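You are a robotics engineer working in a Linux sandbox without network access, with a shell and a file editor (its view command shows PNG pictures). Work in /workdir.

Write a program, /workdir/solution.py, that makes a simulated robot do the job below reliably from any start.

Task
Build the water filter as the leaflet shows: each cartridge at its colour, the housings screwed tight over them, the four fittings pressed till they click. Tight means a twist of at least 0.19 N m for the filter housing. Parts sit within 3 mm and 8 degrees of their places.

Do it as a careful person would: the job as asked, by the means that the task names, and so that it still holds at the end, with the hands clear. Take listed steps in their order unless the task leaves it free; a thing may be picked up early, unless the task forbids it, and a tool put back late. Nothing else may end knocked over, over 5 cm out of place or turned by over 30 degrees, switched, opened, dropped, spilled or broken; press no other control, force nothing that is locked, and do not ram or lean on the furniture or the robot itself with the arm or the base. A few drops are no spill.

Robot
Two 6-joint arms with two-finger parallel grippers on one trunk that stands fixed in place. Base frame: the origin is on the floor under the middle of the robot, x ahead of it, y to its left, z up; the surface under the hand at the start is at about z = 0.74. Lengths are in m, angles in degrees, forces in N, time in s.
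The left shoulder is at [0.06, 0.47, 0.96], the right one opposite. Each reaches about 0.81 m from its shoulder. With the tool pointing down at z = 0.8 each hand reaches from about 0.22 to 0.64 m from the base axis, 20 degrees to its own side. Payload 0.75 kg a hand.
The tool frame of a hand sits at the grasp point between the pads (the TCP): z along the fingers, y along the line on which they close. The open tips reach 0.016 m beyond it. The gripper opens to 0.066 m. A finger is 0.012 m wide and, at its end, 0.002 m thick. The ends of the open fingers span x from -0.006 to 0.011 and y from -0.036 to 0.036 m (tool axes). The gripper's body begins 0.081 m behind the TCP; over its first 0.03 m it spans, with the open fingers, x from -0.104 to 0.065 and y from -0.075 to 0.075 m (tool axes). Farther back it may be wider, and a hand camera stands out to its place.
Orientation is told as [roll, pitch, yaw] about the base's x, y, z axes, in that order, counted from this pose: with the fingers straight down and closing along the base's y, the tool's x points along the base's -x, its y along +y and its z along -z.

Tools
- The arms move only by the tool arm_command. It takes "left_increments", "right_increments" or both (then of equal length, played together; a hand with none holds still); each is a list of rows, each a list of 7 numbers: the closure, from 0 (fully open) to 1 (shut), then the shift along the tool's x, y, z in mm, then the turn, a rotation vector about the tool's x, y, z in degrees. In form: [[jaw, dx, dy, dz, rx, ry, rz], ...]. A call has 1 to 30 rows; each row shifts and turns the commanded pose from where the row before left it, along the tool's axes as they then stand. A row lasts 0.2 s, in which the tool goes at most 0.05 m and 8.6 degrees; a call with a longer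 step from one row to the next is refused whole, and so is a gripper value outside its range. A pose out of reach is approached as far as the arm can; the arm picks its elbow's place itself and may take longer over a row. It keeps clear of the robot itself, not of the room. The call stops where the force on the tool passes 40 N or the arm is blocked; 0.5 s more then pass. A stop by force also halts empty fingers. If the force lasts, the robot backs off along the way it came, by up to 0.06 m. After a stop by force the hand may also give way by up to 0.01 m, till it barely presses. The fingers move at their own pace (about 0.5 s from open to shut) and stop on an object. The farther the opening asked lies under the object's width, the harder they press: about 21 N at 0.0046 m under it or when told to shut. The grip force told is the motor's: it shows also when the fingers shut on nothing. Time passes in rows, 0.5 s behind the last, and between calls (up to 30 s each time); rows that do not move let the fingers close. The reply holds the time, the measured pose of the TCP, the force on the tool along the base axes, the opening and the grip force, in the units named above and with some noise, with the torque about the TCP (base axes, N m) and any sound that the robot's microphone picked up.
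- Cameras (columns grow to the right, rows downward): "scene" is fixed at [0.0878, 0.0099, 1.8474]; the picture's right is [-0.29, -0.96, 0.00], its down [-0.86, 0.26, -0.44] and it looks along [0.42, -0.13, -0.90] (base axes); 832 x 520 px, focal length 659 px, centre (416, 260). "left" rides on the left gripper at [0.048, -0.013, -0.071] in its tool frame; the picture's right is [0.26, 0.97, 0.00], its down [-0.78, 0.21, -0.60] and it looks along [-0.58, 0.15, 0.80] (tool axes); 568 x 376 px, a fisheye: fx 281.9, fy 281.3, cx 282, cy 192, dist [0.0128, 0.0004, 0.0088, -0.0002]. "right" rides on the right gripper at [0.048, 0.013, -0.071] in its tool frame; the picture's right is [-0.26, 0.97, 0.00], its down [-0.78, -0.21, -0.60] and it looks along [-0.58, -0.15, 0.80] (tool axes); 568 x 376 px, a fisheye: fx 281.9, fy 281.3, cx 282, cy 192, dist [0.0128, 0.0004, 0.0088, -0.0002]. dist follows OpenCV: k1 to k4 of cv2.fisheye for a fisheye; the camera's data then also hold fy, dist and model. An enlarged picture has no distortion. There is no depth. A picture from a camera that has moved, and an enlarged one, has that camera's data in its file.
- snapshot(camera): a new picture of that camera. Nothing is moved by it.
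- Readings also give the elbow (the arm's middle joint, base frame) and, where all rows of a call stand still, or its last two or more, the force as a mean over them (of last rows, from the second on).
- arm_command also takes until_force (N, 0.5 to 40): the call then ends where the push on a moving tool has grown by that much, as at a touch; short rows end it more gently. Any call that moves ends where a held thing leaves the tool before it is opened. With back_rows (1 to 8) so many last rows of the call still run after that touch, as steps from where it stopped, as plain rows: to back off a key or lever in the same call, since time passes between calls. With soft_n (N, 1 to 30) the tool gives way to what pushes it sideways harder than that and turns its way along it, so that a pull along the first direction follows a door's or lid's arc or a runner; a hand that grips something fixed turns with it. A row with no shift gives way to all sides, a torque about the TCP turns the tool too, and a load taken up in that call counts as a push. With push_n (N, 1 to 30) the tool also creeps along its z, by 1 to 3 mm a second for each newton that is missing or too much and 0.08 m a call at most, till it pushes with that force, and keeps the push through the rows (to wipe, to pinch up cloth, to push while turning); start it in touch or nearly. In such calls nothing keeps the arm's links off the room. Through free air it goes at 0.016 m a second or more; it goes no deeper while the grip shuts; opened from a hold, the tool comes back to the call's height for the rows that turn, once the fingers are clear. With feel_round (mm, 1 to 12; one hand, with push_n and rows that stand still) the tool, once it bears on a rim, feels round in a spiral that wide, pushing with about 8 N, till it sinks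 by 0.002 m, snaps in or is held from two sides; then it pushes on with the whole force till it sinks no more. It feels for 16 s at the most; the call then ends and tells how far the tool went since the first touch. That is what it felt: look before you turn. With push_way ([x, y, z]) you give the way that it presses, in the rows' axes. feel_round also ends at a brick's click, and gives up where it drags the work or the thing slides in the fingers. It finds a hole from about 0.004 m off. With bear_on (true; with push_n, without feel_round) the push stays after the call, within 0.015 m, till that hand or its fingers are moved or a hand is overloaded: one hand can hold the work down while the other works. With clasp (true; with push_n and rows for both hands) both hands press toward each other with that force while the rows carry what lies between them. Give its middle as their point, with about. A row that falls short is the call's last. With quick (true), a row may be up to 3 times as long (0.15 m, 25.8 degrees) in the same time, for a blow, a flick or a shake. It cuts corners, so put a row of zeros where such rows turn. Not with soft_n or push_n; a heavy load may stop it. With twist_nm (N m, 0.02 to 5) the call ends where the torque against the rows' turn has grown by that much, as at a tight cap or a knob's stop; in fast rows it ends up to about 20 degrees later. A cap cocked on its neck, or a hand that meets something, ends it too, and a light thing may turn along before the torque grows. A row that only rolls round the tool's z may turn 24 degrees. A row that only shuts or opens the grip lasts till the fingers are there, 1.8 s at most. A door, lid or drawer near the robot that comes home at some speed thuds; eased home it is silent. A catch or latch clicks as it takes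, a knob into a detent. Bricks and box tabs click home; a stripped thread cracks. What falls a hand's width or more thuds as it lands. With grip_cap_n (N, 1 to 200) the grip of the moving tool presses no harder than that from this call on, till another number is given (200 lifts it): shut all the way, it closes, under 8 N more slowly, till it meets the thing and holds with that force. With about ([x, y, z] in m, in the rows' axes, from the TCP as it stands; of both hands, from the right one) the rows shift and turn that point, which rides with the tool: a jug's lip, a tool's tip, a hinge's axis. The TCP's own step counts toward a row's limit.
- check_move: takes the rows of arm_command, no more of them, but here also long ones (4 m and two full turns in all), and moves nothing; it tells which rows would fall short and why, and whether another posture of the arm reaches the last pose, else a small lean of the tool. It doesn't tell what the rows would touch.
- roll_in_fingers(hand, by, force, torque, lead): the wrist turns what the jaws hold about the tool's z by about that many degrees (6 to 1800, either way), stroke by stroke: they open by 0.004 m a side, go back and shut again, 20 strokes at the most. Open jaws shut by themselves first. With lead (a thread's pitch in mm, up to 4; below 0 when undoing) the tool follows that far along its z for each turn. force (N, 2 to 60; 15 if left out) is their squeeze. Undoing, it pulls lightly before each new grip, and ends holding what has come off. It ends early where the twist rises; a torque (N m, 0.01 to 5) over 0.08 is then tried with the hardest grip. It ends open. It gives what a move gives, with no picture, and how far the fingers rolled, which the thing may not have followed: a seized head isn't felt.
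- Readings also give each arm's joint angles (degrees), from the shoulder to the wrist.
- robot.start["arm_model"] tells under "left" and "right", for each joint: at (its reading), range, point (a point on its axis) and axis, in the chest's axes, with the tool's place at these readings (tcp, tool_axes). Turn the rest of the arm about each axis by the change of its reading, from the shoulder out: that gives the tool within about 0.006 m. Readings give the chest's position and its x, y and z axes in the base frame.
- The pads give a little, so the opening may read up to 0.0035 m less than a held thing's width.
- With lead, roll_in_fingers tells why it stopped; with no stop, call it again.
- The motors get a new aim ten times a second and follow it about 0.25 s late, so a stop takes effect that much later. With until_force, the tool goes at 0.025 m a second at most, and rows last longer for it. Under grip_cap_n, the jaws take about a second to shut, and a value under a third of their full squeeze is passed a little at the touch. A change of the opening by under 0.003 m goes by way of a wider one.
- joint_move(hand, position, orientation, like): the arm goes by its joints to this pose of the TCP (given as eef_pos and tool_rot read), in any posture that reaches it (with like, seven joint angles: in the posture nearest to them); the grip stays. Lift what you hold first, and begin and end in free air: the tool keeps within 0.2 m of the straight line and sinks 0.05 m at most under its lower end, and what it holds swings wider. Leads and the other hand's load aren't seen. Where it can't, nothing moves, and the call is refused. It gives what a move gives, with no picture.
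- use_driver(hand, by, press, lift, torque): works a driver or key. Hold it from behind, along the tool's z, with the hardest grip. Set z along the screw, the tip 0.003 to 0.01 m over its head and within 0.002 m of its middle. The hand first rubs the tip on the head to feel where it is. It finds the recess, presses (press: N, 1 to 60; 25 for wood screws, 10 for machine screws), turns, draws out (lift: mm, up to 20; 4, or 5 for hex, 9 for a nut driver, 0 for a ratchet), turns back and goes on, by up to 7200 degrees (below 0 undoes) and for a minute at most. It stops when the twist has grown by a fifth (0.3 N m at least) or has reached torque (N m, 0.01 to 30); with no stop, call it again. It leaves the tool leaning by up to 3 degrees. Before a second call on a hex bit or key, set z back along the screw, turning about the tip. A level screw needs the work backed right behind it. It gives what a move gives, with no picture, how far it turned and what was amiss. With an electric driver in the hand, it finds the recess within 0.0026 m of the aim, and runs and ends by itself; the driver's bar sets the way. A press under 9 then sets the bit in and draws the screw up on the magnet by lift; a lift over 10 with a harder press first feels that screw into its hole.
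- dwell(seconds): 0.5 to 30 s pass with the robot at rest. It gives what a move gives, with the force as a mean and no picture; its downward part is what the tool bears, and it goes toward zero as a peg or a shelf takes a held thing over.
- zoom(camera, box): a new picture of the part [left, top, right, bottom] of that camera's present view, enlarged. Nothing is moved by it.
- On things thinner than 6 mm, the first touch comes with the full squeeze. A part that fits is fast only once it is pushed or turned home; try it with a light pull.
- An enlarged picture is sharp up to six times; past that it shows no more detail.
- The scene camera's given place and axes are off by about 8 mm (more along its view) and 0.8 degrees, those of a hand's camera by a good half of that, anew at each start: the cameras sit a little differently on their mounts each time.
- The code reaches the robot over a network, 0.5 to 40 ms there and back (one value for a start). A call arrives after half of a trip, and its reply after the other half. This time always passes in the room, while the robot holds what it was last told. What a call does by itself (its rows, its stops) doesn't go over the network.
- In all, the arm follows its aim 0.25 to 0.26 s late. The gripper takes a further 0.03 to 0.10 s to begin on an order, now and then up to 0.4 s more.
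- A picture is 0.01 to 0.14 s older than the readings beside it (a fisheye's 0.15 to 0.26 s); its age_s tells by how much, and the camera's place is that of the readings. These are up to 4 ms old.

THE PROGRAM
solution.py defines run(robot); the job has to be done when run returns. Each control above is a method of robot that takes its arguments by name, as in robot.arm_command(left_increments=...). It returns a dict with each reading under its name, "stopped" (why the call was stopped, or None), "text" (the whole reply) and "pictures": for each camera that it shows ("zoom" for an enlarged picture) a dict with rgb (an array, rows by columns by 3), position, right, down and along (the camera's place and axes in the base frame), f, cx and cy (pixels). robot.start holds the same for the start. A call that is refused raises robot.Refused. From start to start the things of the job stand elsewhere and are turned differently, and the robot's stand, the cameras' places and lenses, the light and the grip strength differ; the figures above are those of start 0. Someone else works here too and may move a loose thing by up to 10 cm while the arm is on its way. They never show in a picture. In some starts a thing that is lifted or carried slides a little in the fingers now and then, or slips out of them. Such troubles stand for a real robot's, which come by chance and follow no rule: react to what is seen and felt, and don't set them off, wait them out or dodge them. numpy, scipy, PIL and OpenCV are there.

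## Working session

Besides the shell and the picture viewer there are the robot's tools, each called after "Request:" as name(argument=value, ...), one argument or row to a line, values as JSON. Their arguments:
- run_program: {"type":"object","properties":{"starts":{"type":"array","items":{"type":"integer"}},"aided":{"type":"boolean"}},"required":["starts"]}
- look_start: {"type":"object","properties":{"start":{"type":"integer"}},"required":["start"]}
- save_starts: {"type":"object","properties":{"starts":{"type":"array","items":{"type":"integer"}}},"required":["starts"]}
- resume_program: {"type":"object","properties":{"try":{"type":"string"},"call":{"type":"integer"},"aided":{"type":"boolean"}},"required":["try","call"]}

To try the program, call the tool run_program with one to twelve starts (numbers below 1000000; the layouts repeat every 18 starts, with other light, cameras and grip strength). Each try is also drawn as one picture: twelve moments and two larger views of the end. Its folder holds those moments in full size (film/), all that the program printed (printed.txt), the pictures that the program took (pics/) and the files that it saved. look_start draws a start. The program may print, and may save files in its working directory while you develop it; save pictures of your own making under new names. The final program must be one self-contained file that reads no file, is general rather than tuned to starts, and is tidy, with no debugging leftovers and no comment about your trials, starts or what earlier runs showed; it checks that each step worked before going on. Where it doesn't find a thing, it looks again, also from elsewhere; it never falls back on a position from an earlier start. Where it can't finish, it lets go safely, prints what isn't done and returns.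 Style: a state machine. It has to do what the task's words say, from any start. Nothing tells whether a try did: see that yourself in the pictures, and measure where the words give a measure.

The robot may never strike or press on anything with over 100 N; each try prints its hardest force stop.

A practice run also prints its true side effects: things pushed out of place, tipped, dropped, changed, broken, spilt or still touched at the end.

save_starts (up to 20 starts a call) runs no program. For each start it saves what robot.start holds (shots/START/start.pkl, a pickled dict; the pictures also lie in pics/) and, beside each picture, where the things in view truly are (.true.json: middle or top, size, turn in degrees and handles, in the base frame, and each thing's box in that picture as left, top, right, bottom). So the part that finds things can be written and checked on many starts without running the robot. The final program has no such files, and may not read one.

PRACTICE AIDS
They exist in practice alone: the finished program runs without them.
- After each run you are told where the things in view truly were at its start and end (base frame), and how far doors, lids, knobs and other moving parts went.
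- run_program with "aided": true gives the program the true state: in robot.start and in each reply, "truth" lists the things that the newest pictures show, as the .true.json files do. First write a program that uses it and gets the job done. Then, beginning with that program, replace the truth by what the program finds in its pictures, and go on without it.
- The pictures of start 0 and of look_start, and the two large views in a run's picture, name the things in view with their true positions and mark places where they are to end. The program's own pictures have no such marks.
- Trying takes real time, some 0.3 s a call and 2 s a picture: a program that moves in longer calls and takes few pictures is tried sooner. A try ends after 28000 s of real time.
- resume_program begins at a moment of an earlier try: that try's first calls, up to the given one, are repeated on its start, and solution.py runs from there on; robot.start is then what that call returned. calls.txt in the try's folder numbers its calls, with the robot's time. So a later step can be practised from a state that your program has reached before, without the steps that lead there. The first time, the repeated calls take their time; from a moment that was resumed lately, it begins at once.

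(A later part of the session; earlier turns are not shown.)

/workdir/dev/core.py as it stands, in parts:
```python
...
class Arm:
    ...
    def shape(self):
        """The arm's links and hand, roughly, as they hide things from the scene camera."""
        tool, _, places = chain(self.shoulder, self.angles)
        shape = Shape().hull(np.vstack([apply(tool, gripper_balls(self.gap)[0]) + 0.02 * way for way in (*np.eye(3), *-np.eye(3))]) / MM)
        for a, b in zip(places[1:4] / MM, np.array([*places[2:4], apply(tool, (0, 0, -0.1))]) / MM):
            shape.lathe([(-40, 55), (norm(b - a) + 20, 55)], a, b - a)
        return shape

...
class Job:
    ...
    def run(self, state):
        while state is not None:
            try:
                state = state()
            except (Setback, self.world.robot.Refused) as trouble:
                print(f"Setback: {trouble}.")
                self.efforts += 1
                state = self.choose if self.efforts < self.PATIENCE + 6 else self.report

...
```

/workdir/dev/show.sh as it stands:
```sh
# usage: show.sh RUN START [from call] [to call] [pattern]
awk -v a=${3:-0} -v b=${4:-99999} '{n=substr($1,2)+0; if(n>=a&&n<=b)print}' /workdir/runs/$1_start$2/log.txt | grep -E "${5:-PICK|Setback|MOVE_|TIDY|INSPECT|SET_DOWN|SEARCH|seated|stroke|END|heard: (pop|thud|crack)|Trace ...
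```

Request:
run_program(
  starts=[36,37,38,39,40,41,42,43,44,45,49,53],
  aided=true,
)

```text
start 36: the program ran to its end; ended at 876 s after 623 calls; force stops 0; side effects: none; picture: runs/022_start36/film.png
truly, at the start (base frame, m): filter base middle [0.417, -0.107, 0.778], turned 19.0 degrees; sediment cartridge middle [0.359, 0.043, 0.795], turned -155.0 degrees; carbon cartridge middle [0.497, 0.166, 0.795], turned 13.0 degrees; fine cartridge middle [0.569, 0.124, 0.795], turned 23.0 degrees; filter housing middle [0.45, -0.27, 0.804], turned 97.0 degrees; filter housing middle [0.53, -0.4, 0.804], turned -90.0 degrees; filter housing middle [0.739, -0.334, 0.795], turned 111.0 degrees; vent stopper middle [0.296, 0.081, 0.754], turned -150.0 degrees; tap knob middle [0.528, -0.297, 0.758], turned -172.0 degrees; inlet elbow middle [0.651, 0.13, 0.757], turned -102.0 degrees; spout middle [0.365, -0.356, 0.759], turned 12.0 degrees; folded teal t-shirt middle [0.423, -0.558, 0.771], turned -89.0 degrees; folded teal t-shirt middle [0.417, -0.552, 0.75], turned -91.0 degrees; yellow t-shirt middle [0.644, -0.545, 0.769], its own corners (two of the hem, then the upper outer ends) [[0.692, -0.565, 0.742], [0.626, -0.559, 0.741], [0.558, -0.565, 0.741], [0.709, -0.507, 0.741]], the middle of its top edge [0.589, -0.53, 0.762], 20% lying open; red long-sleeved top middle [0.55, 0.298, 0.768], its own corners (two of the hem, then the upper outer ends) [[0.563, 0.214, 0.744], [0.519, 0.223, 0.741], [0.477, 0.302, 0.755], [0.548, 0.358, 0.755]], the middle of its top edge [0.469, 0.319, 0.753], 15% lying open; water filter parts board middle [0.48, -0.12, 0.752], turned -90.0 degrees
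truly, at the end (base frame, m): filter base middle [0.417, -0.11, 0.778], turned 17.0 degrees; sediment cartridge middle [0.328, -0.113, 0.838], turned -156.0 degrees; carbon cartridge middle [0.411, -0.087, 0.838], turned -15.0 degrees; fine cartridge middle [0.493, -0.062, 0.838], turned -7.0 degrees; filter housing middle [0.41, -0.087, 0.839], turned 114.0 degrees; filter housing middle [0.492, -0.061, 0.839], turned -58.0 degrees; filter housing middle [0.328, -0.112, 0.839], turned 177.0 degrees; vent stopper middle [0.388, -0.159, 0.785], turned -118.0 degrees; tap knob middle [0.469, -0.131, 0.793], turned -94.0 degrees; inlet elbow middle [0.322, -0.179, 0.79], turned 18.0 degrees; spout middle [0.535, -0.136, 0.825], turned 18.0 degrees
[623] The filter is built.
[623] END t875 real 2228 cpu 113 xxxxxxxxxx setbacks 3

start 37: the program ran to its end; ended at 899 s after 619 calls; force stops 0; side effects: none; picture: runs/022_start37/film.png
truly, at the start (base frame, m): filter base middle [0.417, -0.167, 0.778], turned -93.0 degrees; sediment cartridge middle [0.466, 0.047, 0.795], turned 127.0 degrees; carbon cartridge middle [0.536, 0.116, 0.795], turned 166.0 degrees; fine cartridge middle [0.682, 0.093, 0.795], turned 148.0 degrees; filter housing middle [0.5, -0.399, 0.804], turned -31.0 degrees; filter housing middle [0.58, -0.45, 0.804], turned -90.0 degrees; filter housing middle [0.775, -0.301, 0.767], turned -87.0 degrees; vent stopper middle [0.426, 0.123, 0.763], turned 48.0 degrees; tap knob middle [0.335, -0.368, 0.749], turned 53.0 degrees; inlet elbow middle [0.58, 0.043, 0.757], turned 29.0 degrees; spout middle [0.513, -0.173, 0.759], turned -90.0 degrees; folded teal t-shirt middle [0.473, -0.608, 0.771], turned -89.0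 degrees; folded teal t-shirt middle [0.467, -0.602, 0.75], turned -91.0 degrees; water filter parts board middle [0.53, -0.17, 0.752], turned -90.0 degrees; red long-sleeved top middle [0.6, 0.248, 0.768], its own corners (two of the hem, then the upper outer ends) [[0.613, 0.164, 0.744], [0.569, 0.173, 0.741], [0.527, 0.252, 0.755], [0.598, 0.308, 0.755]], the middle of its top edge [0.519, 0.269, 0.753], 15% lying open
truly, at the end (base frame, m): filter base middle [0.418, -0.167, 0.778], turned -93.0 degrees; sediment cartridge middle [0.446, -0.082, 0.838], turned 123.0 degrees; carbon cartridge middle [0.442, -0.168, 0.838], turned -93.0 degrees; fine cartridge middle [0.437, -0.254, 0.838], turned 115.0 degrees; filter housing middle [0.442, -0.168, 0.839], turned -19.0 degrees; filter housing middle [0.446, -0.082, 0.839], turned -48.0 degrees; filter housing middle [0.437, -0.254, 0.839], turned -33.0 degrees; vent stopper middle [0.382, -0.122, 0.785], turned 101.0 degrees; tap knob middle [0.38, -0.208, 0.793], turned -160.0 degrees; inlet elbow middle [0.386, -0.053, 0.79], turned -93.0 degrees; spout middle [0.352, -0.267, 0.825], turned -94.0 degrees
[619] The filter is built.
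[619] END t899 real 2171 cpu 137 xxxxxxxxxx setbacks 3

start 38: the program ran to its end; ended at 1247 s after 1053 calls; force stops 0; side effects: none; picture: runs/022_start38/film.png
truly, at the start (base frame, m): filter base middle [0.595, -0.221, 0.777], turned -29.0 degrees; sediment cartridge middle [0.467, 0.021, 0.795], turned 73.0 degrees; carbon cartridge middle [0.559, 0.057, 0.795], turned 144.0 degrees; fine cartridge middle [0.644, 0.011, 0.795], turned -67.0 degrees; filter housing middle [0.493, -0.4, 0.804], turned -155.0 degrees; filter housing middle [0.53, -0.5, 0.804], turned -90.0 degrees; filter housing middle [0.645, -0.398, 0.804], turned -37.0 degrees; vent stopper middle [0.302, -0.297, 0.754], turned -177.0 degrees; tap knob middle [0.287, -0.108, 0.749], turned -80.0 degrees; inlet elbow middle [0.298, 0.117, 0.748], turned -101.0 degrees; spout middle [0.351, -0.15, 0.759], turned -48.0 degrees; folded teal t-shirt middle [0.423, -0.658, 0.771], turned -89.0 degrees; water filter parts board middle [0.48, -0.22, 0.752], turned -90.0 degrees; folded teal t-shirt middle [0.416, -0.653, 0.75], turned -91.0 degrees
truly, at the end (base frame, m): filter base middle [0.619, -0.206, 0.776], turned -34.0 degrees; sediment cartridge middle [0.563, -0.139, 0.838], turned 45.0 degrees; carbon cartridge middle [0.635, -0.186, 0.835], turned 141.0 degrees; fine cartridge middle [0.706, -0.234, 0.833], turned -70.0 degrees; filter housing middle [0.47, -0.386, 0.804], turned -155.0 degrees; filter housing middle [0.634, -0.186, 0.836], turned -56.0 degrees; filter housing middle [0.706, -0.234, 0.834], turned -26.0 degrees; vent stopper middle [0.371, -0.013, 0.766], turned -148.0 degrees; tap knob middle [0.428, -0.091, 0.758], turned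 -5.0 degrees; inlet elbow middle [0.361, -0.064, 0.757], turned 0.0 degrees; spout middle [0.348, -0.149, 0.759], turned -48.0 degrees; folded teal t-shirt middle [0.423, -0.658, 0.771], turned -89.0 degrees; folded teal t-shirt middle [0.416, -0.653, 0.75], turned -91.0 degrees
[1053] Not done: housing, vent stopper, tap knob, inlet elbow, spout.
[1053] END t1247 real 3546 cpu 184 xxx.xx.... setbacks 10

start 39: the program ran to its end; ended at 1239 s after 1003 calls; force stops 0; side effects: none; picture: runs/022_start39/film.png
truly, at the start (base frame, m): filter base middle [0.593, -0.02, 0.777], turned -24.0 degrees; sediment cartridge middle [0.424, 0.171, 0.795], turned -77.0 degrees; carbon cartridge middle [0.549, 0.201, 0.795], turned -70.0 degrees; fine cartridge middle [0.626, 0.185, 0.795], turned -81.0 degrees; filter housing middle [0.47, -0.27, 0.804], turned -90.0 degrees; filter housing middle [0.53, -0.35, 0.804], turned -90.0 degrees; filter housing middle [0.638, -0.186, 0.804], turned -117.0 degrees; vent stopper middle [0.29, -0.075, 0.754], turned -67.0 degrees; tap knob middle [0.342, -0.07, 0.758], turned -157.0 degrees; inlet elbow middle [0.301, -0.144, 0.753], turned 173.0 degrees; spout middle [0.547, -0.279, 0.759], turned 21.0 degrees; folded teal t-shirt middle [0.423, -0.508, 0.771], turned -89.0 degrees; folded teal t-shirt middle [0.416, -0.503, 0.75], turned -91.0 degrees; water filter parts board middle [0.48, -0.07, 0.752], turned -90.0 degrees; yellow t-shirt middle [0.643, -0.495, 0.769], its own corners (two of the hem, then the upper outer ends) [[0.692, -0.515, 0.742], [0.626, -0.51, 0.741], [0.558, -0.515, 0.741], [0.709, -0.457, 0.741]], the middle of its top edge [0.589, -0.48, 0.762], 20% lying open;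 red long-sleeved top middle [0.55, 0.348, 0.768], its own corners (two of the hem, then the upper outer ends) [[0.563, 0.264, 0.744], [0.519, 0.273, 0.741], [0.477, 0.352, 0.755], [0.548, 0.408, 0.755]], the middle of its top edge [0.469, 0.369, 0.753], 15% lying open
truly, at the end (base frame, m): filter base middle [0.497, -0.011, 0.777], turned -31.0 degrees; sediment cartridge middle [0.437, 0.054, 0.838], turned -93.0 degrees; carbon cartridge middle [0.511, 0.009, 0.836], turned -109.0 degrees; fine cartridge middle [0.584, -0.035, 0.834], turned -21.0 degrees; filter housing middle [0.404, -0.137, 0.804], turned -91.0 degrees; filter housing middle [0.585, -0.035, 0.835], turned 58.0 degrees; filter housing middle [0.625, -0.284, 0.795], turned -123.0 degrees; vent stopper middle [0.272, 0.137, 0.766], turned -8.0 degrees; tap knob middle [0.237, -0.068, 0.758], turned -158.0 degrees; inlet elbow middle [0.339, -0.199, 0.757], turned 60.0 degrees; spout middle [0.441, -0.279, 0.759], turned 21.0 degrees
[1003] Not done: housing, housing, vent stopper, tap knob, inlet elbow, spout, putting the board back.
[1003] END t1240 real 3394 cpu 169 xxx..x.... setbacks 10

start 40: the program ran to its end; ended at 1063 s after 833 calls; force stops 0; side effects: none; picture: runs/022_start40/film.png
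truly, at the start (base frame, m): filter base middle [0.399, -0.216, 0.778], turned -164.0 degrees; sediment cartridge middle [0.382, 0.025, 0.795], turned 39.0 degrees; carbon cartridge middle [0.498, 0.102, 0.795], turned -102.0 degrees; fine cartridge middle [0.557, -0.015, 0.795], turned -7.0 degrees; filter housing middle [0.454, -0.364, 0.804], turned -48.0 degrees; filter housing middle [0.48, -0.45, 0.804], turned -90.0 degrees; filter housing middle [0.654, -0.328, 0.774], turned -86.0 degrees; vent stopper middle [0.289, -0.068, 0.763], turned 81.0 degrees; tap knob middle [0.249, 0.026, 0.754], turned -151.0 degrees; inlet elbow middle [0.484, -0.003, 0.757], turned 25.0 degrees; spout middle [0.606, -0.206, 0.754], turned -169.0 degrees; water filter parts board middle [0.43, -0.17, 0.752], turned -90.0 degrees; red long-sleeved top middle [0.5, 0.248, 0.768], its own corners (two of the hem, then the upper outer ends) [[0.513, 0.164, 0.744], [0.469, 0.173, 0.741], [0.427, 0.252, 0.755], [0.498, 0.308, 0.755]], the middle of its top edge [0.419, 0.269, 0.753], 15% lying open
truly, at the end (base frame, m): filter base middle [0.399, -0.215, 0.778], turned -164.0 degrees; sediment cartridge middle [0.487, -0.215, 0.838], turned 11.0 degrees; carbon cartridge middle [0.405, -0.238, 0.838], turned 108.0 degrees; fine cartridge middle [0.322, -0.261, 0.838], turned 160.0 degrees; filter housing middle [0.405, -0.238, 0.839], turned -32.0 degrees; filter housing middle [0.488, -0.215, 0.839], turned -59.0 degrees; filter housing middle [0.322, -0.262, 0.839], turned 17.0 degrees; vent stopper middle [0.43, -0.167, 0.785], turned 97.0 degrees; tap knob middle [0.347, -0.192, 0.793], turned -61.0 degrees; inlet elbow middle [0.496, -0.148, 0.79], turned -164.0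 degrees; spout middle [0.282, -0.186, 0.825], turned -164.0 degrees; folded teal t-shirt middle [0.373, -0.608, 0.771], turned -89.0 degrees; folded teal t-shirt middle [0.367, -0.602, 0.75], turned -91.0 degrees
[833] The filter is built.
[833] END t1063 real 2853 cpu 148 xxxxxxxxxx setbacks 5

start 41: the program ran to its end; ended at 1317 s after 963 calls; force stops 0; side effects: none; picture: runs/022_start41/film.png
truly, at the start (base frame, m): filter base middle [0.488, -0.068, 0.778], turned 169.0 degrees; sediment cartridge middle [0.558, 0.14, 0.795], turned 21.0 degrees; carbon cartridge middle [0.58, 0.205, 0.795], turned -90.0 degrees; fine cartridge middle [0.652, 0.072, 0.795], turned 13.0 degrees; filter housing middle [0.492, -0.322, 0.804], turned 114.0 degrees; filter housing middle [0.58, -0.35, 0.804], turned -90.0 degrees; filter housing middle [0.688, -0.24, 0.804], turned -165.0 degrees; vent stopper middle [0.364, 0.089, 0.763], turned -45.0 degrees; tap knob middle [0.737, -0.312, 0.749], turned -15.0 degrees; inlet elbow middle [0.463, 0.244, 0.757], turned -82.0 degrees; spout middle [0.578, -0.292, 0.759], turned 7.0 degrees; water filter parts board middle [0.53, -0.07, 0.752], turned -90.0 degrees; folded teal t-shirt middle [0.473, -0.508, 0.771], turned -89.0 degrees; folded teal t-shirt middle [0.466, -0.503, 0.75], turned -91.0 degrees; yellow t-shirt middle [0.693, -0.495, 0.769], its own corners (two of the hem, then the upper outer ends) [[0.742, -0.515, 0.742], [0.676, -0.51, 0.741], [0.608, -0.516, 0.741], [0.759, -0.457, 0.741]], the middle of its top edge [0.639, -0.48, 0.762], 20% lying open
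truly, at the end (base frame, m): filter base middle [0.485, -0.064, 0.778], turned 170.0 degrees; sediment cartridge middle [0.565, -0.102, 0.838], turned 55.0 degrees; carbon cartridge middle [0.48, -0.087, 0.838], turned -70.0 degrees; fine cartridge middle [0.396, -0.073, 0.838], turned -26.0 degrees; filter housing middle [0.481, -0.087, 0.839], turned 137.0 degrees; filter housing middle [0.565, -0.102, 0.839], turned -68.0 degrees; filter housing middle [0.396, -0.073, 0.839], turned -144.0 degrees; vent stopper middle [0.533, -0.033, 0.785], turned 110.0 degrees; tap knob middle [0.448, -0.021, 0.793], turned -84.0 degrees; inlet elbow middle [0.601, -0.045, 0.79], turned 170.0 degrees; spout middle [0.524, -0.302, 0.759], turned -161.0 degrees
[963] Not done: spout.
[963] END t1317 real 3316 cpu 222 xxxxxxxxx. setbacks 11

start 42: the program ran to its end; ended at 933 s after 591 calls; force stops 0; side effects: none; picture: runs/022_start42/film.png
truly, at the start (base frame, m): filter base middle [0.536, -0.116, 0.777], turned -171.0 degrees; sediment cartridge middle [0.371, 0.071, 0.795], turned -21.0 degrees; carbon cartridge middle [0.458, 0.094, 0.795], turned 51.0 degrees; fine cartridge middle [0.594, 0.064, 0.795], turned -146.0 degrees; filter housing middle [0.436, -0.328, 0.804], turned 138.0 degrees; filter housing middle [0.48, -0.45, 0.804], turned -90.0 degrees; filter housing middle [0.679, -0.366, 0.768], turned -85.0 degrees; vent stopper middle [0.51, 0.13, 0.763], turned 45.0 degrees; tap knob middle [0.345, -0.143, 0.758], turned -2.0 degrees; inlet elbow middle [0.262, -0.041, 0.754], turned -170.0 degrees; spout middle [0.34, -0.259, 0.759], turned -100.0 degrees; water filter parts board middle [0.43, -0.17, 0.752], turned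 -90.0 degrees; red long-sleeved top middle [0.5, 0.248, 0.768], its own corners (two of the hem, then the upper outer ends) [[0.513, 0.164, 0.744], [0.469, 0.173, 0.741], [0.427, 0.252, 0.755], [0.498, 0.308, 0.755]], the middle of its top edge [0.419, 0.269, 0.753], 15% lying open
truly, at the end (base frame, m): filter base middle [0.541, -0.133, 0.777], turned -180.0 degrees; sediment cartridge middle [0.628, -0.156, 0.834], turned -52.0 degrees; carbon cartridge middle [0.543, -0.156, 0.836], turned 5.0 degrees; fine cartridge middle [0.457, -0.157, 0.838], turned 153.0 degrees; filter housing middle [0.543, -0.157, 0.837], turned 137.0 degrees; filter housing middle [0.629, -0.156, 0.835], turned -90.0 degrees; filter housing middle [0.457, -0.157, 0.838], turned 167.0 degrees; vent stopper middle [0.584, -0.095, 0.782], turned -60.0 degrees; tap knob middle [0.499, -0.097, 0.791], turned 27.0 degrees; inlet elbow middle [0.325, 0.086, 0.771], turned 90.0 degrees; spout middle [0.336, -0.26, 0.759], turned -100.0 degrees; folded teal t-shirt middle [0.373, -0.608, 0.771], turned -89.0 degrees; folded teal t-shirt middle [0.366, -0.603, 0.75], turned -91.0 degrees
[591] Not done: inlet elbow, spout.
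[591] END t933 real 2279 cpu 114 xxxxxxxx.. setbacks 14

start 43: the program ran to its end; ended at 1386 s after 842 calls; force stops 1, the hardest at 40 N; side effects: none; picture: runs/022_start43/film.png
truly, at the start (base frame, m): filter base middle [0.595, -0.083, 0.777], turned -20.0 degrees; sediment cartridge middle [0.437, 0.173, 0.795], turned -161.0 degrees; carbon cartridge middle [0.517, 0.189, 0.795], turned -136.0 degrees; fine cartridge middle [0.59, 0.071, 0.795], turned 105.0 degrees; filter housing middle [0.476, -0.23, 0.804], turned 3.0 degrees; filter housing middle [0.53, -0.35, 0.804], turned -90.0 degrees; filter housing middle [0.572, -0.265, 0.804], turned 96.0 degrees; vent stopper middle [0.394, -0.185, 0.763], turned -88.0 degrees; tap knob middle [0.722, -0.236, 0.749], turned -101.0 degrees; inlet elbow middle [0.416, 0.078, 0.757], turned -26.0 degrees; spout middle [0.306, -0.306, 0.756], turned -11.0 degrees; water filter parts board middle [0.48, -0.07, 0.752], turned -90.0 degrees; folded teal t-shirt middle [0.423, -0.508, 0.771], turned -89.0 degrees; folded teal t-shirt middle [0.416, -0.503, 0.75], turned -91.0 degrees; yellow t-shirt middle [0.643, -0.495, 0.769], its own corners (two of the hem, then the upper outer ends) [[0.692, -0.515, 0.742], [0.626, -0.51, 0.741], [0.558, -0.515, 0.741], [0.709, -0.457, 0.741]], the middle of its top edge [0.589, -0.48, 0.762], 20% lying open; red long-sleeved top middle [0.55, 0.348, 0.768], its own corners (two of the hem, then the upper outer ends) [[0.563, 0.264, 0.744], [0.519, 0.273, 0.741], [0.477, 0.352, 0.755], [0.548, 0.408, 0.755]], the middle of its top edge [0.469, 0.369, 0.753], 15% lying open
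truly, at the end (base frame, m): filter base middle [0.604, -0.048, 0.777], turned -41.0 degrees; sediment cartridge middle [0.557, 0.026, 0.838], turned -157.0 degrees; carbon cartridge middle [0.622, -0.03, 0.836], turned 91.0 degrees; fine cartridge middle [0.687, -0.086, 0.834], turned 80.0 degrees; filter housing middle [0.622, -0.03, 0.836], turned -39.0 degrees; filter housing middle [0.556, 0.026, 0.839], turned -27.0 degrees; filter housing middle [0.687, -0.086, 0.834], turned -50.0 degrees; vent stopper middle [0.547, -0.049, 0.785], turned -128.0 degrees; tap knob middle [0.614, -0.104, 0.791], turned -112.0 degrees; inlet elbow middle [0.495, -0.004, 0.792], turned -41.0 degrees; spout middle [0.645, -0.161, 0.822], turned -41.0 degrees
[842] The filter is built.
[842] END t1386 real 3263 cpu 182 xxxxxxxxxx setbacks 3

start 44: the program ran to its end; ended at 1093 s after 704 calls; force stops 0; side effects: none; picture: runs/022_start44/film.png
truly, at the start (base frame, m): filter base middle [0.525, -0.12, 0.778], turned -90.0 degrees; sediment cartridge middle [0.463, 0.051, 0.795], turned -144.0 degrees; carbon cartridge middle [0.534, 0.144, 0.795], turned 33.0 degrees; fine cartridge middle [0.628, 0.027, 0.795], turned 170.0 degrees; filter housing middle [0.436, -0.345, 0.804], turned 165.0 degrees; filter housing middle [0.53, -0.4, 0.804], turned -90.0 degrees; filter housing middle [0.564, -0.305, 0.804], turned 110.0 degrees; vent stopper middle [0.434, 0.15, 0.763], turned 129.0 degrees; tap knob middle [0.315, -0.083, 0.758], turned -76.0 degrees; inlet elbow middle [0.431, -0.033, 0.757], turned -44.0 degrees; spout middle [0.328, -0.191, 0.753], turned -13.0 degrees; folded teal t-shirt middle [0.423, -0.558, 0.771], turned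 -89.0 degrees; water filter parts board middle [0.48, -0.12, 0.752], turned -90.0 degrees; folded teal t-shirt middle [0.417, -0.552, 0.75], turned -91.0 degrees; red long-sleeved top middle [0.55, 0.298, 0.768], its own corners (two of the hem, then the upper outer ends) [[0.563, 0.214, 0.744], [0.519, 0.223, 0.741], [0.477, 0.302, 0.755], [0.548, 0.358, 0.755]], the middle of its top edge [0.469, 0.319, 0.753], 15% lying open; yellow t-shirt middle [0.644, -0.545, 0.769], its own corners (two of the hem, then the upper outer ends) [[0.692, -0.565, 0.742], [0.626, -0.559, 0.741], [0.558, -0.565, 0.741], [0.709, -0.507, 0.741]], the middle of its top edge [0.589, -0.53, 0.762], 20% lying open
truly, at the end (base frame, m): filter base middle [0.523, -0.122, 0.778], turned -90.0 degrees; sediment cartridge middle [0.547, -0.037, 0.838], turned -145.0 degrees; carbon cartridge middle [0.547, -0.123, 0.838], turned 37.0 degrees; fine cartridge middle [0.547, -0.208, 0.838], turned -57.0 degrees; filter housing middle [0.547, -0.209, 0.839], turned 163.0 degrees; filter housing middle [0.547, -0.123, 0.839], turned -60.0 degrees; filter housing middle [0.547, -0.037, 0.839], turned 50.0 degrees; vent stopper middle [0.485, -0.079, 0.785], turned 32.0 degrees; tap knob middle [0.487, -0.165, 0.793], turned -136.0 degrees; inlet elbow middle [0.486, -0.01, 0.79], turned -91.0 degrees; spout middle [0.463, -0.226, 0.825], turned -90.0 degrees
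[704] The filter is built.
[704] END t1093 real 2695 cpu 122 xxxxxxxxxx setbacks 2

start 45: the program ran to its end; ended at 902 s after 571 calls; force stops 0; side effects: none; picture: runs/022_start45/film.png
truly, at the start (base frame, m): filter base middle [0.591, -0.087, 0.776], turned 176.0 degrees; sediment cartridge middle [0.377, 0.034, 0.795], turned -52.0 degrees; carbon cartridge middle [0.523, 0.119, 0.795], turned -174.0 degrees; fine cartridge middle [0.579, 0.04, 0.795], turned -179.0 degrees; filter housing middle [0.487, -0.262, 0.804], turned -42.0 degrees; filter housing middle [0.515, -0.398, 0.804], turned -90.0 degrees; filter housing middle [0.616, -0.274, 0.804], turned 122.0 degrees; vent stopper middle [0.474, 0.165, 0.763], turned 110.0 degrees; tap knob middle [0.585, -0.394, 0.758], turned 35.0 degrees; inlet elbow middle [0.39, -0.08, 0.757], turned 124.0 degrees; spout middle [0.366, -0.388, 0.759], turned 44.0 degrees; folded teal t-shirt middle [0.423, -0.558, 0.771], turned -89.0 degrees; folded teal t-shirt middle [0.416, -0.553, 0.75], turned -91.0 degrees; water filter parts board middle [0.465, -0.118, 0.752], turned -90.0 degrees; yellow t-shirt middle [0.643, -0.545, 0.769], its own corners (two of the hem, then the upper outer ends) [[0.692, -0.565, 0.742], [0.626, -0.56, 0.741], [0.558, -0.565, 0.741], [0.709, -0.507, 0.741]], the middle of its top edge [0.589, -0.53, 0.762], 20% lying open; red long-sleeved top middle [0.55, 0.298, 0.768], its own corners (two of the hem, then the upper outer ends) [[0.563, 0.214, 0.744], [0.519, 0.223, 0.741], [0.477, 0.302, 0.755], [0.548, 0.358, 0.755]], the middle of its top edge [0.469, 0.319, 0.753], 15% lying open
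truly, at the end (base frame, m): filter base middle [0.583, -0.096, 0.776], turned 173.0 degrees; sediment cartridge middle [0.667, -0.13, 0.834], turned -89.0 degrees; carbon cartridge middle [0.581, -0.119, 0.836], turned 151.0 degrees; fine cartridge middle [0.496, -0.108, 0.838], turned 159.0 degrees; filter housing middle [0.496, -0.108, 0.838], turned -50.0 degrees; filter housing middle [0.581, -0.119, 0.837], turned -61.0 degrees; filter housing middle [0.666, -0.13, 0.835], turned 100.0 degrees; vent stopper middle [0.631, -0.063, 0.782], turned -17.0 degrees; tap knob middle [0.545, -0.054, 0.791], turned 102.0 degrees; inlet elbow middle [0.385, -0.08, 0.757], turned 125.0 degrees; spout middle [0.364, -0.389, 0.759], turned 45.0 degrees
[571] Not done: inlet elbow, spout.
[571] END t902 real 2295 cpu 144 xxxxxxxx.. setbacks 14

start 49: the program ran to its end; ended at 1074 s after 709 calls; force stops 0; side effects: none; picture: runs/022_start49/film.png
truly, at the start (base frame, m): filter base middle [0.531, -0.057, 0.778], turned 173.0 degrees; sediment cartridge middle [0.435, 0.126, 0.795], turned -105.0 degrees; carbon cartridge middle [0.53, 0.155, 0.795], turned -90.0 degrees; fine cartridge middle [0.622, 0.112, 0.795], turned -21.0 degrees; filter housing middle [0.473, -0.292, 0.804], turned 100.0 degrees; filter housing middle [0.495, -0.4, 0.804], turned 20.0 degrees; filter housing middle [0.588, -0.291, 0.804], turned 65.0 degrees; vent stopper middle [0.396, 0.182, 0.763], turned 121.0 degrees; tap knob middle [0.431, -0.202, 0.758], turned -158.0 degrees; inlet elbow middle [0.52, 0.086, 0.757], turned 91.0 degrees; spout middle [0.358, -0.07, 0.759], turned -111.0 degrees; water filter parts board middle [0.48, -0.12, 0.752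], turned -90.0 degrees
truly, at the end (base frame, m): filter base middle [0.527, -0.062, 0.778], turned 171.0 degrees; sediment cartridge middle [0.608, -0.099, 0.838], turned -129.0 degrees; carbon cartridge middle [0.524, -0.086, 0.838], turned 21.0 degrees; fine cartridge middle [0.438, -0.073, 0.838], turned -59.0 degrees; filter housing middle [0.524, -0.086, 0.839], turned 94.0 degrees; filter housing middle [0.439, -0.073, 0.839], turned 46.0 degrees; filter housing middle [0.609, -0.099, 0.839], turned 72.0 degrees; vent stopper middle [0.576, -0.031, 0.785], turned -143.0 degrees; tap knob middle [0.49, -0.02, 0.793], turned -105.0 degrees; inlet elbow middle [0.644, -0.042, 0.79], turned 171.0 degrees; spout middle [0.435, 0.013, 0.825], turned 168.0 degrees
[709] The filter is built.
[709] END t1074 real 2605 cpu 138 xxxxxxxxxx setbacks 3

start 53: the program ran to its end; ended at 1535 s after 925 calls; force stops 0; side effects: none; picture: runs/022_start53/film.png
truly, at the start (base frame, m): filter base middle [0.525, -0.07, 0.778], turned -90.0 degrees; sediment cartridge middle [0.404, 0.085, 0.795], turned 170.0 degrees; carbon cartridge middle [0.528, 0.163, 0.795], turned -101.0 degrees; fine cartridge middle [0.605, 0.101, 0.795], turned -85.0 degrees; filter housing middle [0.47, -0.251, 0.804], turned -120.0 degrees; filter housing middle [0.557, -0.313, 0.804], turned -109.0 degrees; filter housing middle [0.706, -0.196, 0.767], turned -92.0 degrees; vent stopper middle [0.286, -0.095, 0.754], turned 154.0 degrees; tap knob middle [0.317, -0.031, 0.758], turned 58.0 degrees; inlet elbow middle [0.692, 0.15, 0.748], turned 122.0 degrees; spout middle [0.323, -0.144, 0.753], turned 62.0 degrees; water filter parts board middle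 [0.48, -0.07, 0.752], turned -90.0 degrees; folded teal t-shirt middle [0.423, -0.508, 0.771], turned -89.0 degrees; folded teal t-shirt middle [0.416, -0.503, 0.75], turned -91.0 degrees
truly, at the end (base frame, m): filter base middle [0.533, -0.067, 0.778], turned -86.0 degrees; sediment cartridge middle [0.551, 0.02, 0.838], turned 157.0 degrees; carbon cartridge middle [0.557, -0.066, 0.838], turned -156.0 degrees; fine cartridge middle [0.563, -0.151, 0.838], turned -123.0 degrees; filter housing middle [0.557, -0.066, 0.839], turned 21.0 degrees; filter housing middle [0.551, 0.02, 0.839], turned 0.0 degrees; filter housing middle [0.563, -0.152, 0.839], turned 34.0 degrees; vent stopper middle [0.492, -0.027, 0.785], turned -112.0 degrees; tap knob middle [0.5, -0.113, 0.793], turned 1.0 degrees; inlet elbow middle [0.487, 0.042, 0.79], turned -87.0 degrees; spout middle [0.334, -0.245, 0.757], turned -180.0 degrees
[925] Not done: spout.
[925] END t1535 real 3567 cpu 212 xxxxxxxxx. setbacks 11
```

```bash
cd /workdir
for s in 36 37 38 39 40 41 42 43 44 45 49 53; do echo "== $s: $(sh dev/show.sh 022 $s 0 9999 'Setback|heard: (pop|thud|crack)|MOVE_' | sed 's/Setback: //; s/\[//; s/ t[0-9]*\]//; s/the //g' | tr '\n' ';' | cut -c1-700)"; done
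```

```text
== 36: 294 housing is not where it was.;500 spout needs another grasp.;608 spout does not go in.;
== 37: 40 spout needs another grasp.;310 housing needs another grasp.;425 filter base is not where it was.;
== 38: 114 MOVE_BOARD [-0.085, -0.0, 0.0];448 housing does not go in.;506 housing does not go in.;581 housing does not go in.;635 housing does not go in.;708 housing does not go in.;760 housing does not go in.;836 housing does not go in.;891 housing does not go in.;965 housing does not go in.;1019 housing does not go in.;
== 39: 110 MOVE_BOARD [-0.108, 0.0, 0.0];444 housing does not go in.;497 housing does not go in.;517 housing slipped out of fingers.;597 housing does not go in.;653 housing does not go in.;729 housing does not go in.;784 housing does not go in.;860 housing does not go in.;920 housing does not go in.;994 housing does not go in.;
== 40: 335 housing does not go in.;387 housing does not go in.;454 housing does not go in.;504 housing does not go in.;571 housing does not go in.;
== 41: 32 MOVE_BOARD [-0.085, -0.0, 0.0];484 inlet elbow does not sit in its place.;494 !! heard: pop ;517 spout can't be put there as it is held.;517 spout can't be put there as it is held.;569 spout can't be put there as it is held.;569 spout can't be put there as it is held.;639 spout does not go in.;688 spout does not go in.;759 spout does not go in.;811 spout does not go in.;879 spout does not go in.;929 spout does not go in.;
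== 42: 73 MOVE_BOARD [-0.066, 0.0, 0.0];523 no way to take inlet elbow.;526 no way to take inlet elbow.;529 no way to take inlet elbow.;532 no way to take inlet elbow.;535 no way to take inlet elbow.;541 no way to take inlet elbow.;544 no way to take inlet elbow.;547 no way to take inlet elbow.;550 no way to take inlet elbow.;553 no way to take inlet elbow.;556 no way to take inlet elbow.;559 no way to take inlet elbow.;562 no way to take inlet elbow.;565 no way to take inlet elbow.;
== 43: 49 MOVE_BOARD [-0.11, -0.0, 0.0];718 fingers missed spout.;748 spout can't be put there as it is held.;748 spout can't be put there as it is held.;
== 44: 642 spout can't be put there as it is held.;642 spout can't be put there as it is held.;
== 45: 63 MOVE_BOARD [-0.095, -0.0, 0.0];505 no way to take inlet elbow.;508 no way to take inlet elbow.;511 no way to take inlet elbow.;514 no way to take inlet elbow.;517 no way to take inlet elbow.;521 no way to take inlet elbow.;524 no way to take inlet elbow.;527 no way to take inlet elbow.;530 no way to take inlet elbow.;533 no way to take inlet elbow.;536 no way to take inlet elbow.;539 no way to take inlet elbow.;542 no way to take inlet elbow.;545 no way to take inlet elbow.;
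== 49: 33 MOVE_BOARD [-0.085, 0.0, 0.0];560 inlet elbow does not sit in its place.;570 !! heard: pop ;589 spout needs another grasp.;618 fingers missed spout.;
== 53: 140 housing is not where it was.;679 spout slipped out of fingers.;700 fingers missed spout.;716 spout can't be put there as it is held.;716 spout can't be put there as it is held.;777 fingers missed spout.;838 spout does not go in.;888 spout does not go in.;895 spout is not where it was.;916 spout can't be put there as it is held.;916 spout can't be put there as it is held.;
```

```bash
cd /workdir; W=150 sh dev/show.sh 022 38 385 450 "." | head -64
```

```text
[385 t569] grip 0.066 gap 0.066 0.2 F [3.2, 0.8, 2.8]
[385 t569] turn 1084+5 True
[386 t570] grip 0.066 gap 0.066 0.0 F [1.4, 1.4, 2.2]
[387 t571] line z 0.9293 err [3.2 2. 0.9] [ 0.2 -0.2 -0. ] F [-10.7, -6.6, -2.3]
[387 t571] CHOOSE 
[388 t571] PICK housing right w54 12>11 filter base c0.0
[389 t574] go right [ 12 1 122 0 44 -4] err [2.4 2.9 1.9] [-0. -0.2 0.2]
[390 t574] see#117 housing True sup 0.75 n 519 st 2.7 [-1.4 0.1 0.7] [ 0.2 -0.4 -0. ]
[391 t576] line z 0.8691 err [1.9 2.9 0.6] [ 0.1 0.3 -0. ] F [1.4, 0.6, 2.9]
[392 t576] see#118 housing True sup 0.81 n 510 st 2.7 [0.5 0.8 0.7] [ 0. -0. 0.]
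[393 t578] line z 0.8514 err [1.4 0.1 1.2] [ 0.1 -0. -0.2] F [2.0, 1.2, 2.9]
[394 t579] line z 0.8514 err [ 0.7 0.6 -0.6] [-0.2 -0.1 0.2] F [1.1, -0.2, 2.7]
[395 t580] grip 0 gap 0.0541 30.3 F [0.3, -0.9, 6.8]
[396 t582] line z 0.8956 err [ 0.3 1.4 -0.4] [ 0.2 0.4 -0. ] F [0.0, -0.6, -5.0]
[397 t582] see#119 housing True sup 0.87 n 772 st 0.7 [-0.2 0.2 0.6] [ 0.1 0.4 -0. ]
[397 t582] PUT 
[398 t585] go right [38 26 64 -1 79 6] err [ 3.5 -1. -1.7] [-0.2 0.3 -0.3]
[399 t585] see filter base None
[399 t585] see#120 housing True sup 0.79 n 784 st 0.2 [-0.1 -0. 0. ] [-0. 0.1 0. ]
[400 t586] line z 1.0056 err [3.3 0.1 0.7] [-0.3 0.1 -0.3] F [7.6, 5.9, 1.3]
[401 t586] see filter base None
[401 t586] see#121 housing True sup 0.80 n 785 st 0.2 [ 0. 0. -0.] [ 0. -0. -0.]
[402 t588] line z 0.9886 err [2.1 1.8 1.2] [ 0.2 0.1 -0.1] F [9.4, 7.1, 1.4]
[403 t588] see filter base None
[403 t588] see#122 housing True sup 0.80 n 785 st 0.2 [-0. -0. 0.] [ 0. -0. -0.]
[404 t589] line z 0.9897 err [1.8 1.4 2.3] [ 0.3 -0.2 -0.1] F [7.5, 6.1, 1.9]
[405 t590] line z 0.9897 err [2.9 1.4 3.5] [ 0.4 -0.7 0.2] F [7.8, 5.9, 1.5]
[406 t592] line z 0.9776 err [1.1 0.6 8.6] [ 0.5 -0.8 0.4] F [7.8, 5.8, 3.4]
[406 t592] lower -> 96.5 off [ 0.6 1.4 96.5]
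[407 t594] line z 0.9956 err [1.2 1.9 4.4] [ 0.3 -0.3 0.1] F [-0.7, -0.5, -5.0]
[408 t594] see filter base None
[408 t594] see#123 housing True sup 0.80 n 782 st 0.2 [ 0. 0. -0.] [ 0. -0. -0.]
[409 t595] line z 1.0056 err [ 1.5 1. -1.1] [-0.2 0.1 0.2] F [-8.3, -6.6, -3.3]
[410 t595] see filter base None
[410 t595] see#124 housing True sup 0.80 n 785 st 0.2 [-0. -0. -0.] [-0. 0. 0.]
[411 t597] line z 0.9886 err [1. 0.6 2.7] [ 0.1 -0.3 0.1] F [8.2, 6.5, 1.8]
[412 t597] see filter base None
[412 t597] see#125 housing True sup 0.81 n 784 st 0.2 [0. 0. 0.] [ 0. -0. 0.]
[413 t598] line z 0.991 err [ 1. 1.9 -0.7] [ 0.2 -0. 0.1] F [-4.6, -4.5, -3.2]
[414 t600] line z 0.991 err [-1. -0.2 -0.1] [ 0. 0.3 -0. ] F [8.1, 6.3, 0.6]
[415 t601] line z 0.9776 err [1.1 0.9 8.5] [ 0.6 -0.9 0. ] F [1.6, 2.3, 16.2]
[415 t601] lower -> 96.5 off [ 0.8 1.9 96.5]
[416 t602] line z 0.9956 err [0.6 0.1 1. ] [-0. -0.1 -0. ] F [-0.5, -0.1, -4.9]
[417 t602] see filter base None
[417 t602] see#126 housing True sup 0.79 n 785 st 0.2 [-0. 0. -0.] [-0. 0. 0.]
[418 t604] line z 1.0056 err [ 0.3 -0.1 -1.9] [-0. 0.2 -0.2] F [-8.1, -5.1, -4.1]
[419 t604] see filter base None
[419 t604] see#127 housing True sup 0.80 n 784 st 0.1 [ 0. -0. 0.] [-0. 0. 0.]
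[420 t606] line z 0.9886 err [-0.5 -0.6 0.3] [ 0.2 -0.3 -0. ] F [5.5, 4.2, -0.5]
[421 t606] see filter base None
[421 t606] see#128 housing True sup 0.81 n 785 st 0.2 [ 0. 0. -0.] [ 0. -0. -0.]
[422 t607] line z 0.9889 err [ 0.5 -0.2 -0.3] [ 0.2 -0.1 -0.1] F [-7.2, -6.3, -3.2]
[423 t609] line z 0.9776 err [2.4 1.7 8.6] [ 0.8 -0.6 -0.1] F [3.8, 2.9, 14.0]
[423 t609] lower -> 96.6 off [ 0.7 2.6 96.6]
[424 t610] line z 0.9956 err [0.5 0.3 1.6] [-0.2 -0.1 0.1] F [-1.3, -0.9, -3.3]
[425 t610] see filter base None
[425 t610] see#129 housing True sup 0.79 n 783 st 0.1 [-0. 0. -0.] [-0. 0. 0.]
[426 t612] line z 1.0056 err [ 1.5 1. -1.6] [-0. 0.2 -0. ] F [-6.1, -5.4, -3.6]
[427 t612] see filter base None
[427 t612] see#130 housing True sup 0.80 n 783 st 0.2 [ 0. 0. -0.] [-0. -0. 0.]
[428 t614] line z 0.9886 err [ 0.9 -0.2 0.4] [-0.2 0.1 -0.2] F [7.3, 6.8, 1.2]
[429 t614] see filter base None
[429 t614] see#131 housing True sup 0.81 n 784 st 0.2 [-0. -0. -0.] [ 0. -0. -0.]
[430 t615] line z 0.9776 err [0. 0.6 8.4] [ 0.5 -0.9 0.1] F [6.7, 4.6, 4.1]
```

```bash
cd /workdir; W=110 sh dev/show.sh 022 40 280 640 "PICK|lower|Setback|SET_DOWN|seated"
```

```text
[288 t378] lower -> 95.3 off [ 2.2 -2. 95.3]
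[297 t387] lower -> 95.1 off [ 2.9 -3. 95.1]
[306 t395] lower -> 94.9 off [ 2.7 -0.4 94.9]
[315 t404] lower -> 94.6 off [ 1.5 -3.8 94.6]
[324 t412] lower -> 95.2 off [ 1.1 -3. 95.2]
[333 t420] lower -> 95.1 off [ 3.1 -2.8 95.1]
[335 t422] Setback: the housing does not go in.
[340 t426] lower -> 94.7 off [ 1.9 -3.2 94.7]
[349 t435] lower -> 95.0 off [ 2. -1.8 95. ]
[358 t443] lower -> 94.7 off [ 2.1 -0.8 94.7]
[367 t452] lower -> 95.0 off [-0.2 -1.1 95. ]
[376 t460] lower -> 95.0 off [ 0.4 -4.7 95. ]
[385 t469] lower -> 94.6 off [ 3.7 -1.1 94.6]
[387 t470] Setback: the housing does not go in.
[387 t470] SET_DOWN 
[390 t479] lower -> 0.4 off [-0.6 0.4 -0.9]
[395 t482] PICK housing right w54 32>58 filter base c0.4
[410 t502] lower -> 95.2 off [ 2. -3.9 95.2]
[417 t508] lower -> 95.1 off [ 1. -2.7 95.1]
[426 t517] lower -> 95.0 off [ 0.7 -1.5 95. ]
[435 t526] lower -> 94.5 off [ 0. -2.4 94.5]
[444 t535] lower -> 95.0 off [ 1.3 -3.9 95. ]
[452 t542] lower -> 94.7 off [ 2.3 -1.9 94.7]
[454 t544] Setback: the housing does not go in.
[460 t550] lower -> 94.8 off [ 1.5 -1.8 94.8]
[468 t557] lower -> 94.6 off [ 0.5 -2.1 94.6]
[477 t566] lower -> 94.8 off [ 1.8 -2.2 94.8]
[486 t574] lower -> 94.1 off [ 0.2 -1.3 94.1]
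[494 t582] lower -> 94.7 off [ 1.4 -1.8 94.7]
[502 t589] lower -> 94.6 off [ 3.1 -1.7 94.6]
[504 t591] Setback: the housing does not go in.
[504 t591] SET_DOWN 
[507 t599] lower -> 0.0 off [-1.2 -0.2 -1.4]
[512 t602] PICK housing right w54 39>51 filter base c0.4
[528 t624] lower -> 93.6 off [ 2.7 -1.7 93.6]
[537 t632] lower -> 94.2 off [ 2.9 -0.9 94.2]
[544 t639] lower -> 93.9 off [ 1.1 -0.2 93.9]
[551 t645] lower -> 93.1 off [ 1.2 -2.4 93.1]
[560 t654] lower -> 94.2 off [ 3.3 -3.9 94.2]
[569 t663] lower -> 93.2 off [ 3.5 -1. 93.2]
[571 t665] Setback: the housing does not go in.
[581 t685] lower -> 0.6 off [-1.2 -1.3 0.6]
[585 t688] seated housing True [85.3 18.4 7.8] tilt 0.3 yaw -7.8
[640 t757] PICK vent stopper right w16 24>24 filter base c0.1
```

```bash
cd /workdir; W=130 sh dev/show.sh 022 40 245 300 "PICK|see|lower|go |Setback|RELEASE|grip"; cat > mont.py <<'E'
import sys,cv2,numpy as np
# usage: mont.py RUN_startN n1 n2 ... (overlay numbers) -> pics/a.png
ims=[cv2.imread(f'/workdir/runs/{a.split(":")[0]}/v{int(a.split(":")[1]):03d}.jpg') for a in sys.argv[1:]]
ims=[cv2.resize(i,(500,int(500*i.shape[0]/i.shape[1]))) for i in ims]; c=min(3,len(ims))
W=np.zeros((500*((len(ims)+c-1)//c),500*c,3),np.uint8)
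for k,i in enumerate(ims): W[k//c*500:k//c*500+i.shape[0],k%c*500:k%c*500+500]=i[:500]
cv2.imwrite('/workdir/pics/a.png',W)
E
```

```text
[248 t327] grip 0.066 gap 0.0661 0.0 F [-2.7, -1.8, 0.2]
[250 t329] grip 0 gap 0.0543 33.6 F [-0.3, -1.1, -4.7]
[253 t332] grip 0.066 gap 0.0659 0.0 F [-1.9, -0.6, 0.0]
[254 t333] grip 0.066 gap 0.0659 0.1 F [-1.4, -0.2, 0.3]
[256 t334] PICK housing right w54 20>13 table c3.5
[258 t343] go right [15 54 47 -5 60 13] err [-0.1 0.9 -2.7] [-0.1 0.3 -0.3]
[259 t343] see#80 housing True sup 0.63 n 336 st 2.9 [ 3.4 2.1 -3.8] [ 0.6 0.5 -0.1]
[261 t344] see#81 housing True sup 0.63 n 314 st 1.0 [-0.2 -0.1 -1. ] [ 1.4 -0.1 -0. ]
[263 t347] grip 0 gap 0.0544 33.0 F [-3.9, -0.6, 3.0]
[265 t349] see#82 housing True sup 0.68 n 366 st 0.9 [-0.7 0.3 0.2] [ 0. 0.5 -0.7]
[266 t352] go right [ 11 20 114 -4 33 14] err [-0.4 1. -2.1] [-0.1 -0. -0.1]
[267 t352] see#83 housing True sup 0.91 n 443 st 0.5 [-0. 0. 0.2] [0.2 0.3 0.1]
[268 t354] lower -> 0.5 off [1.2 0.4 0.9]
[268 t354] RELEASE 
[270 t356] grip 0.066 gap 0.0659 0.2 F [1.7, 0.1, 1.8]
[272 t357] see#84 housing True sup 0.88 n 371 st 4.3 [-0.5 -4.5 1.7] [-0.2 -0.4 0.1]
[273 t357] PICK housing right w54 39>51 filter base c0.5
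[274 t360] go right [ 5 51 60 9 106 2] err [ 0.1 -0.4 0.4] [-0.2 0. 0. ]
[275 t360] see#85 housing True sup 0.75 n 474 st 2.8 [ 2.2 -0.5 0.3] [0.2 1.1 0.1]
[277 t362] see#86 housing True sup 0.76 n 431 st 2.1 [-0.9 -0.1 -0.3] [ 0.7 -0.8 -0. ]
[279 t365] grip 0 gap 0.0543 33.0 F [5.5, 1.2, 7.2]
[281 t366] see#87 housing True sup 0.84 n 586 st 0.3 [ 0.2 0. -0.2] [ 0. -0.1 0.1]
[282 t372] go right [ 60 13 98 -40 102 131] err [-0. -0.8 -2.4] [-0.2 0. 0.2]
[283 t372] see filter base None
[283 t372] see#88 housing True sup 0.77 n 470 st 0.3 [-0.1 0.1 -0.2] [-0.1 0. 0. ]
[285 t374] see filter base None
[285 t374] see#89 housing True sup 0.79 n 475 st 0.3 [-0. -0. -0.] [-0.1 -0.1 0. ]
[288 t378] lower -> 95.3 off [ 2.2 -2. 95.3]
[290 t379] see filter base None
[290 t379] see#90 housing True sup 0.76 n 460 st 1.1 [-0.7 1.1 -0.9] [1.8 1.1 0.1]
[292 t380] see filter base None
[292 t380] see#91 housing True sup 0.77 n 439 st 1.2 [ 0.1 -0.2 0.9] [-0.1 -0.1 0. ]
[294 t382] see filter base None
[294 t382] see#92 housing True sup 0.76 n 445 st 0.2 [-0. 0.1 0. ] [-0. 0. 0.]
[297 t387] lower -> 95.1 off [ 2.9 -3. 95.1]
[299 t388] see filter base None
[299 t388] see#93 housing True sup 0.78 n 429 st 0.8 [-0.6 1. 0.1] [1.5 1. 0.1]
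```

```bash
cd /workdir; python3 mont.py 022_start40:88 022_start40:89 022_start40:90 022_start38:120 022_start38:122 022_start38:123; cat src/b_shape.py | sed -n 1,131p | grep -n "def \|clear" 
```

```text
12:    def __init__(self):
16:    def lathe(self, profile, origin=(0, 0, 0), axis=UP, tone=0, creases=(), shown=True, clear=False):
24:                self.opaque += [] if clear else self.cones[-1:]
35:    def ring(self, centre, radius, tone=0, axis=UP):
39:    def line(self, corners, tone=0):
45:    def hull(self, corners):
51:    def box(self, low, high, tone=None):
58:    def edges(self, eye, spacing):
91:    def hides(self, eye, points, grow):
118:    def distance(self, points):
```

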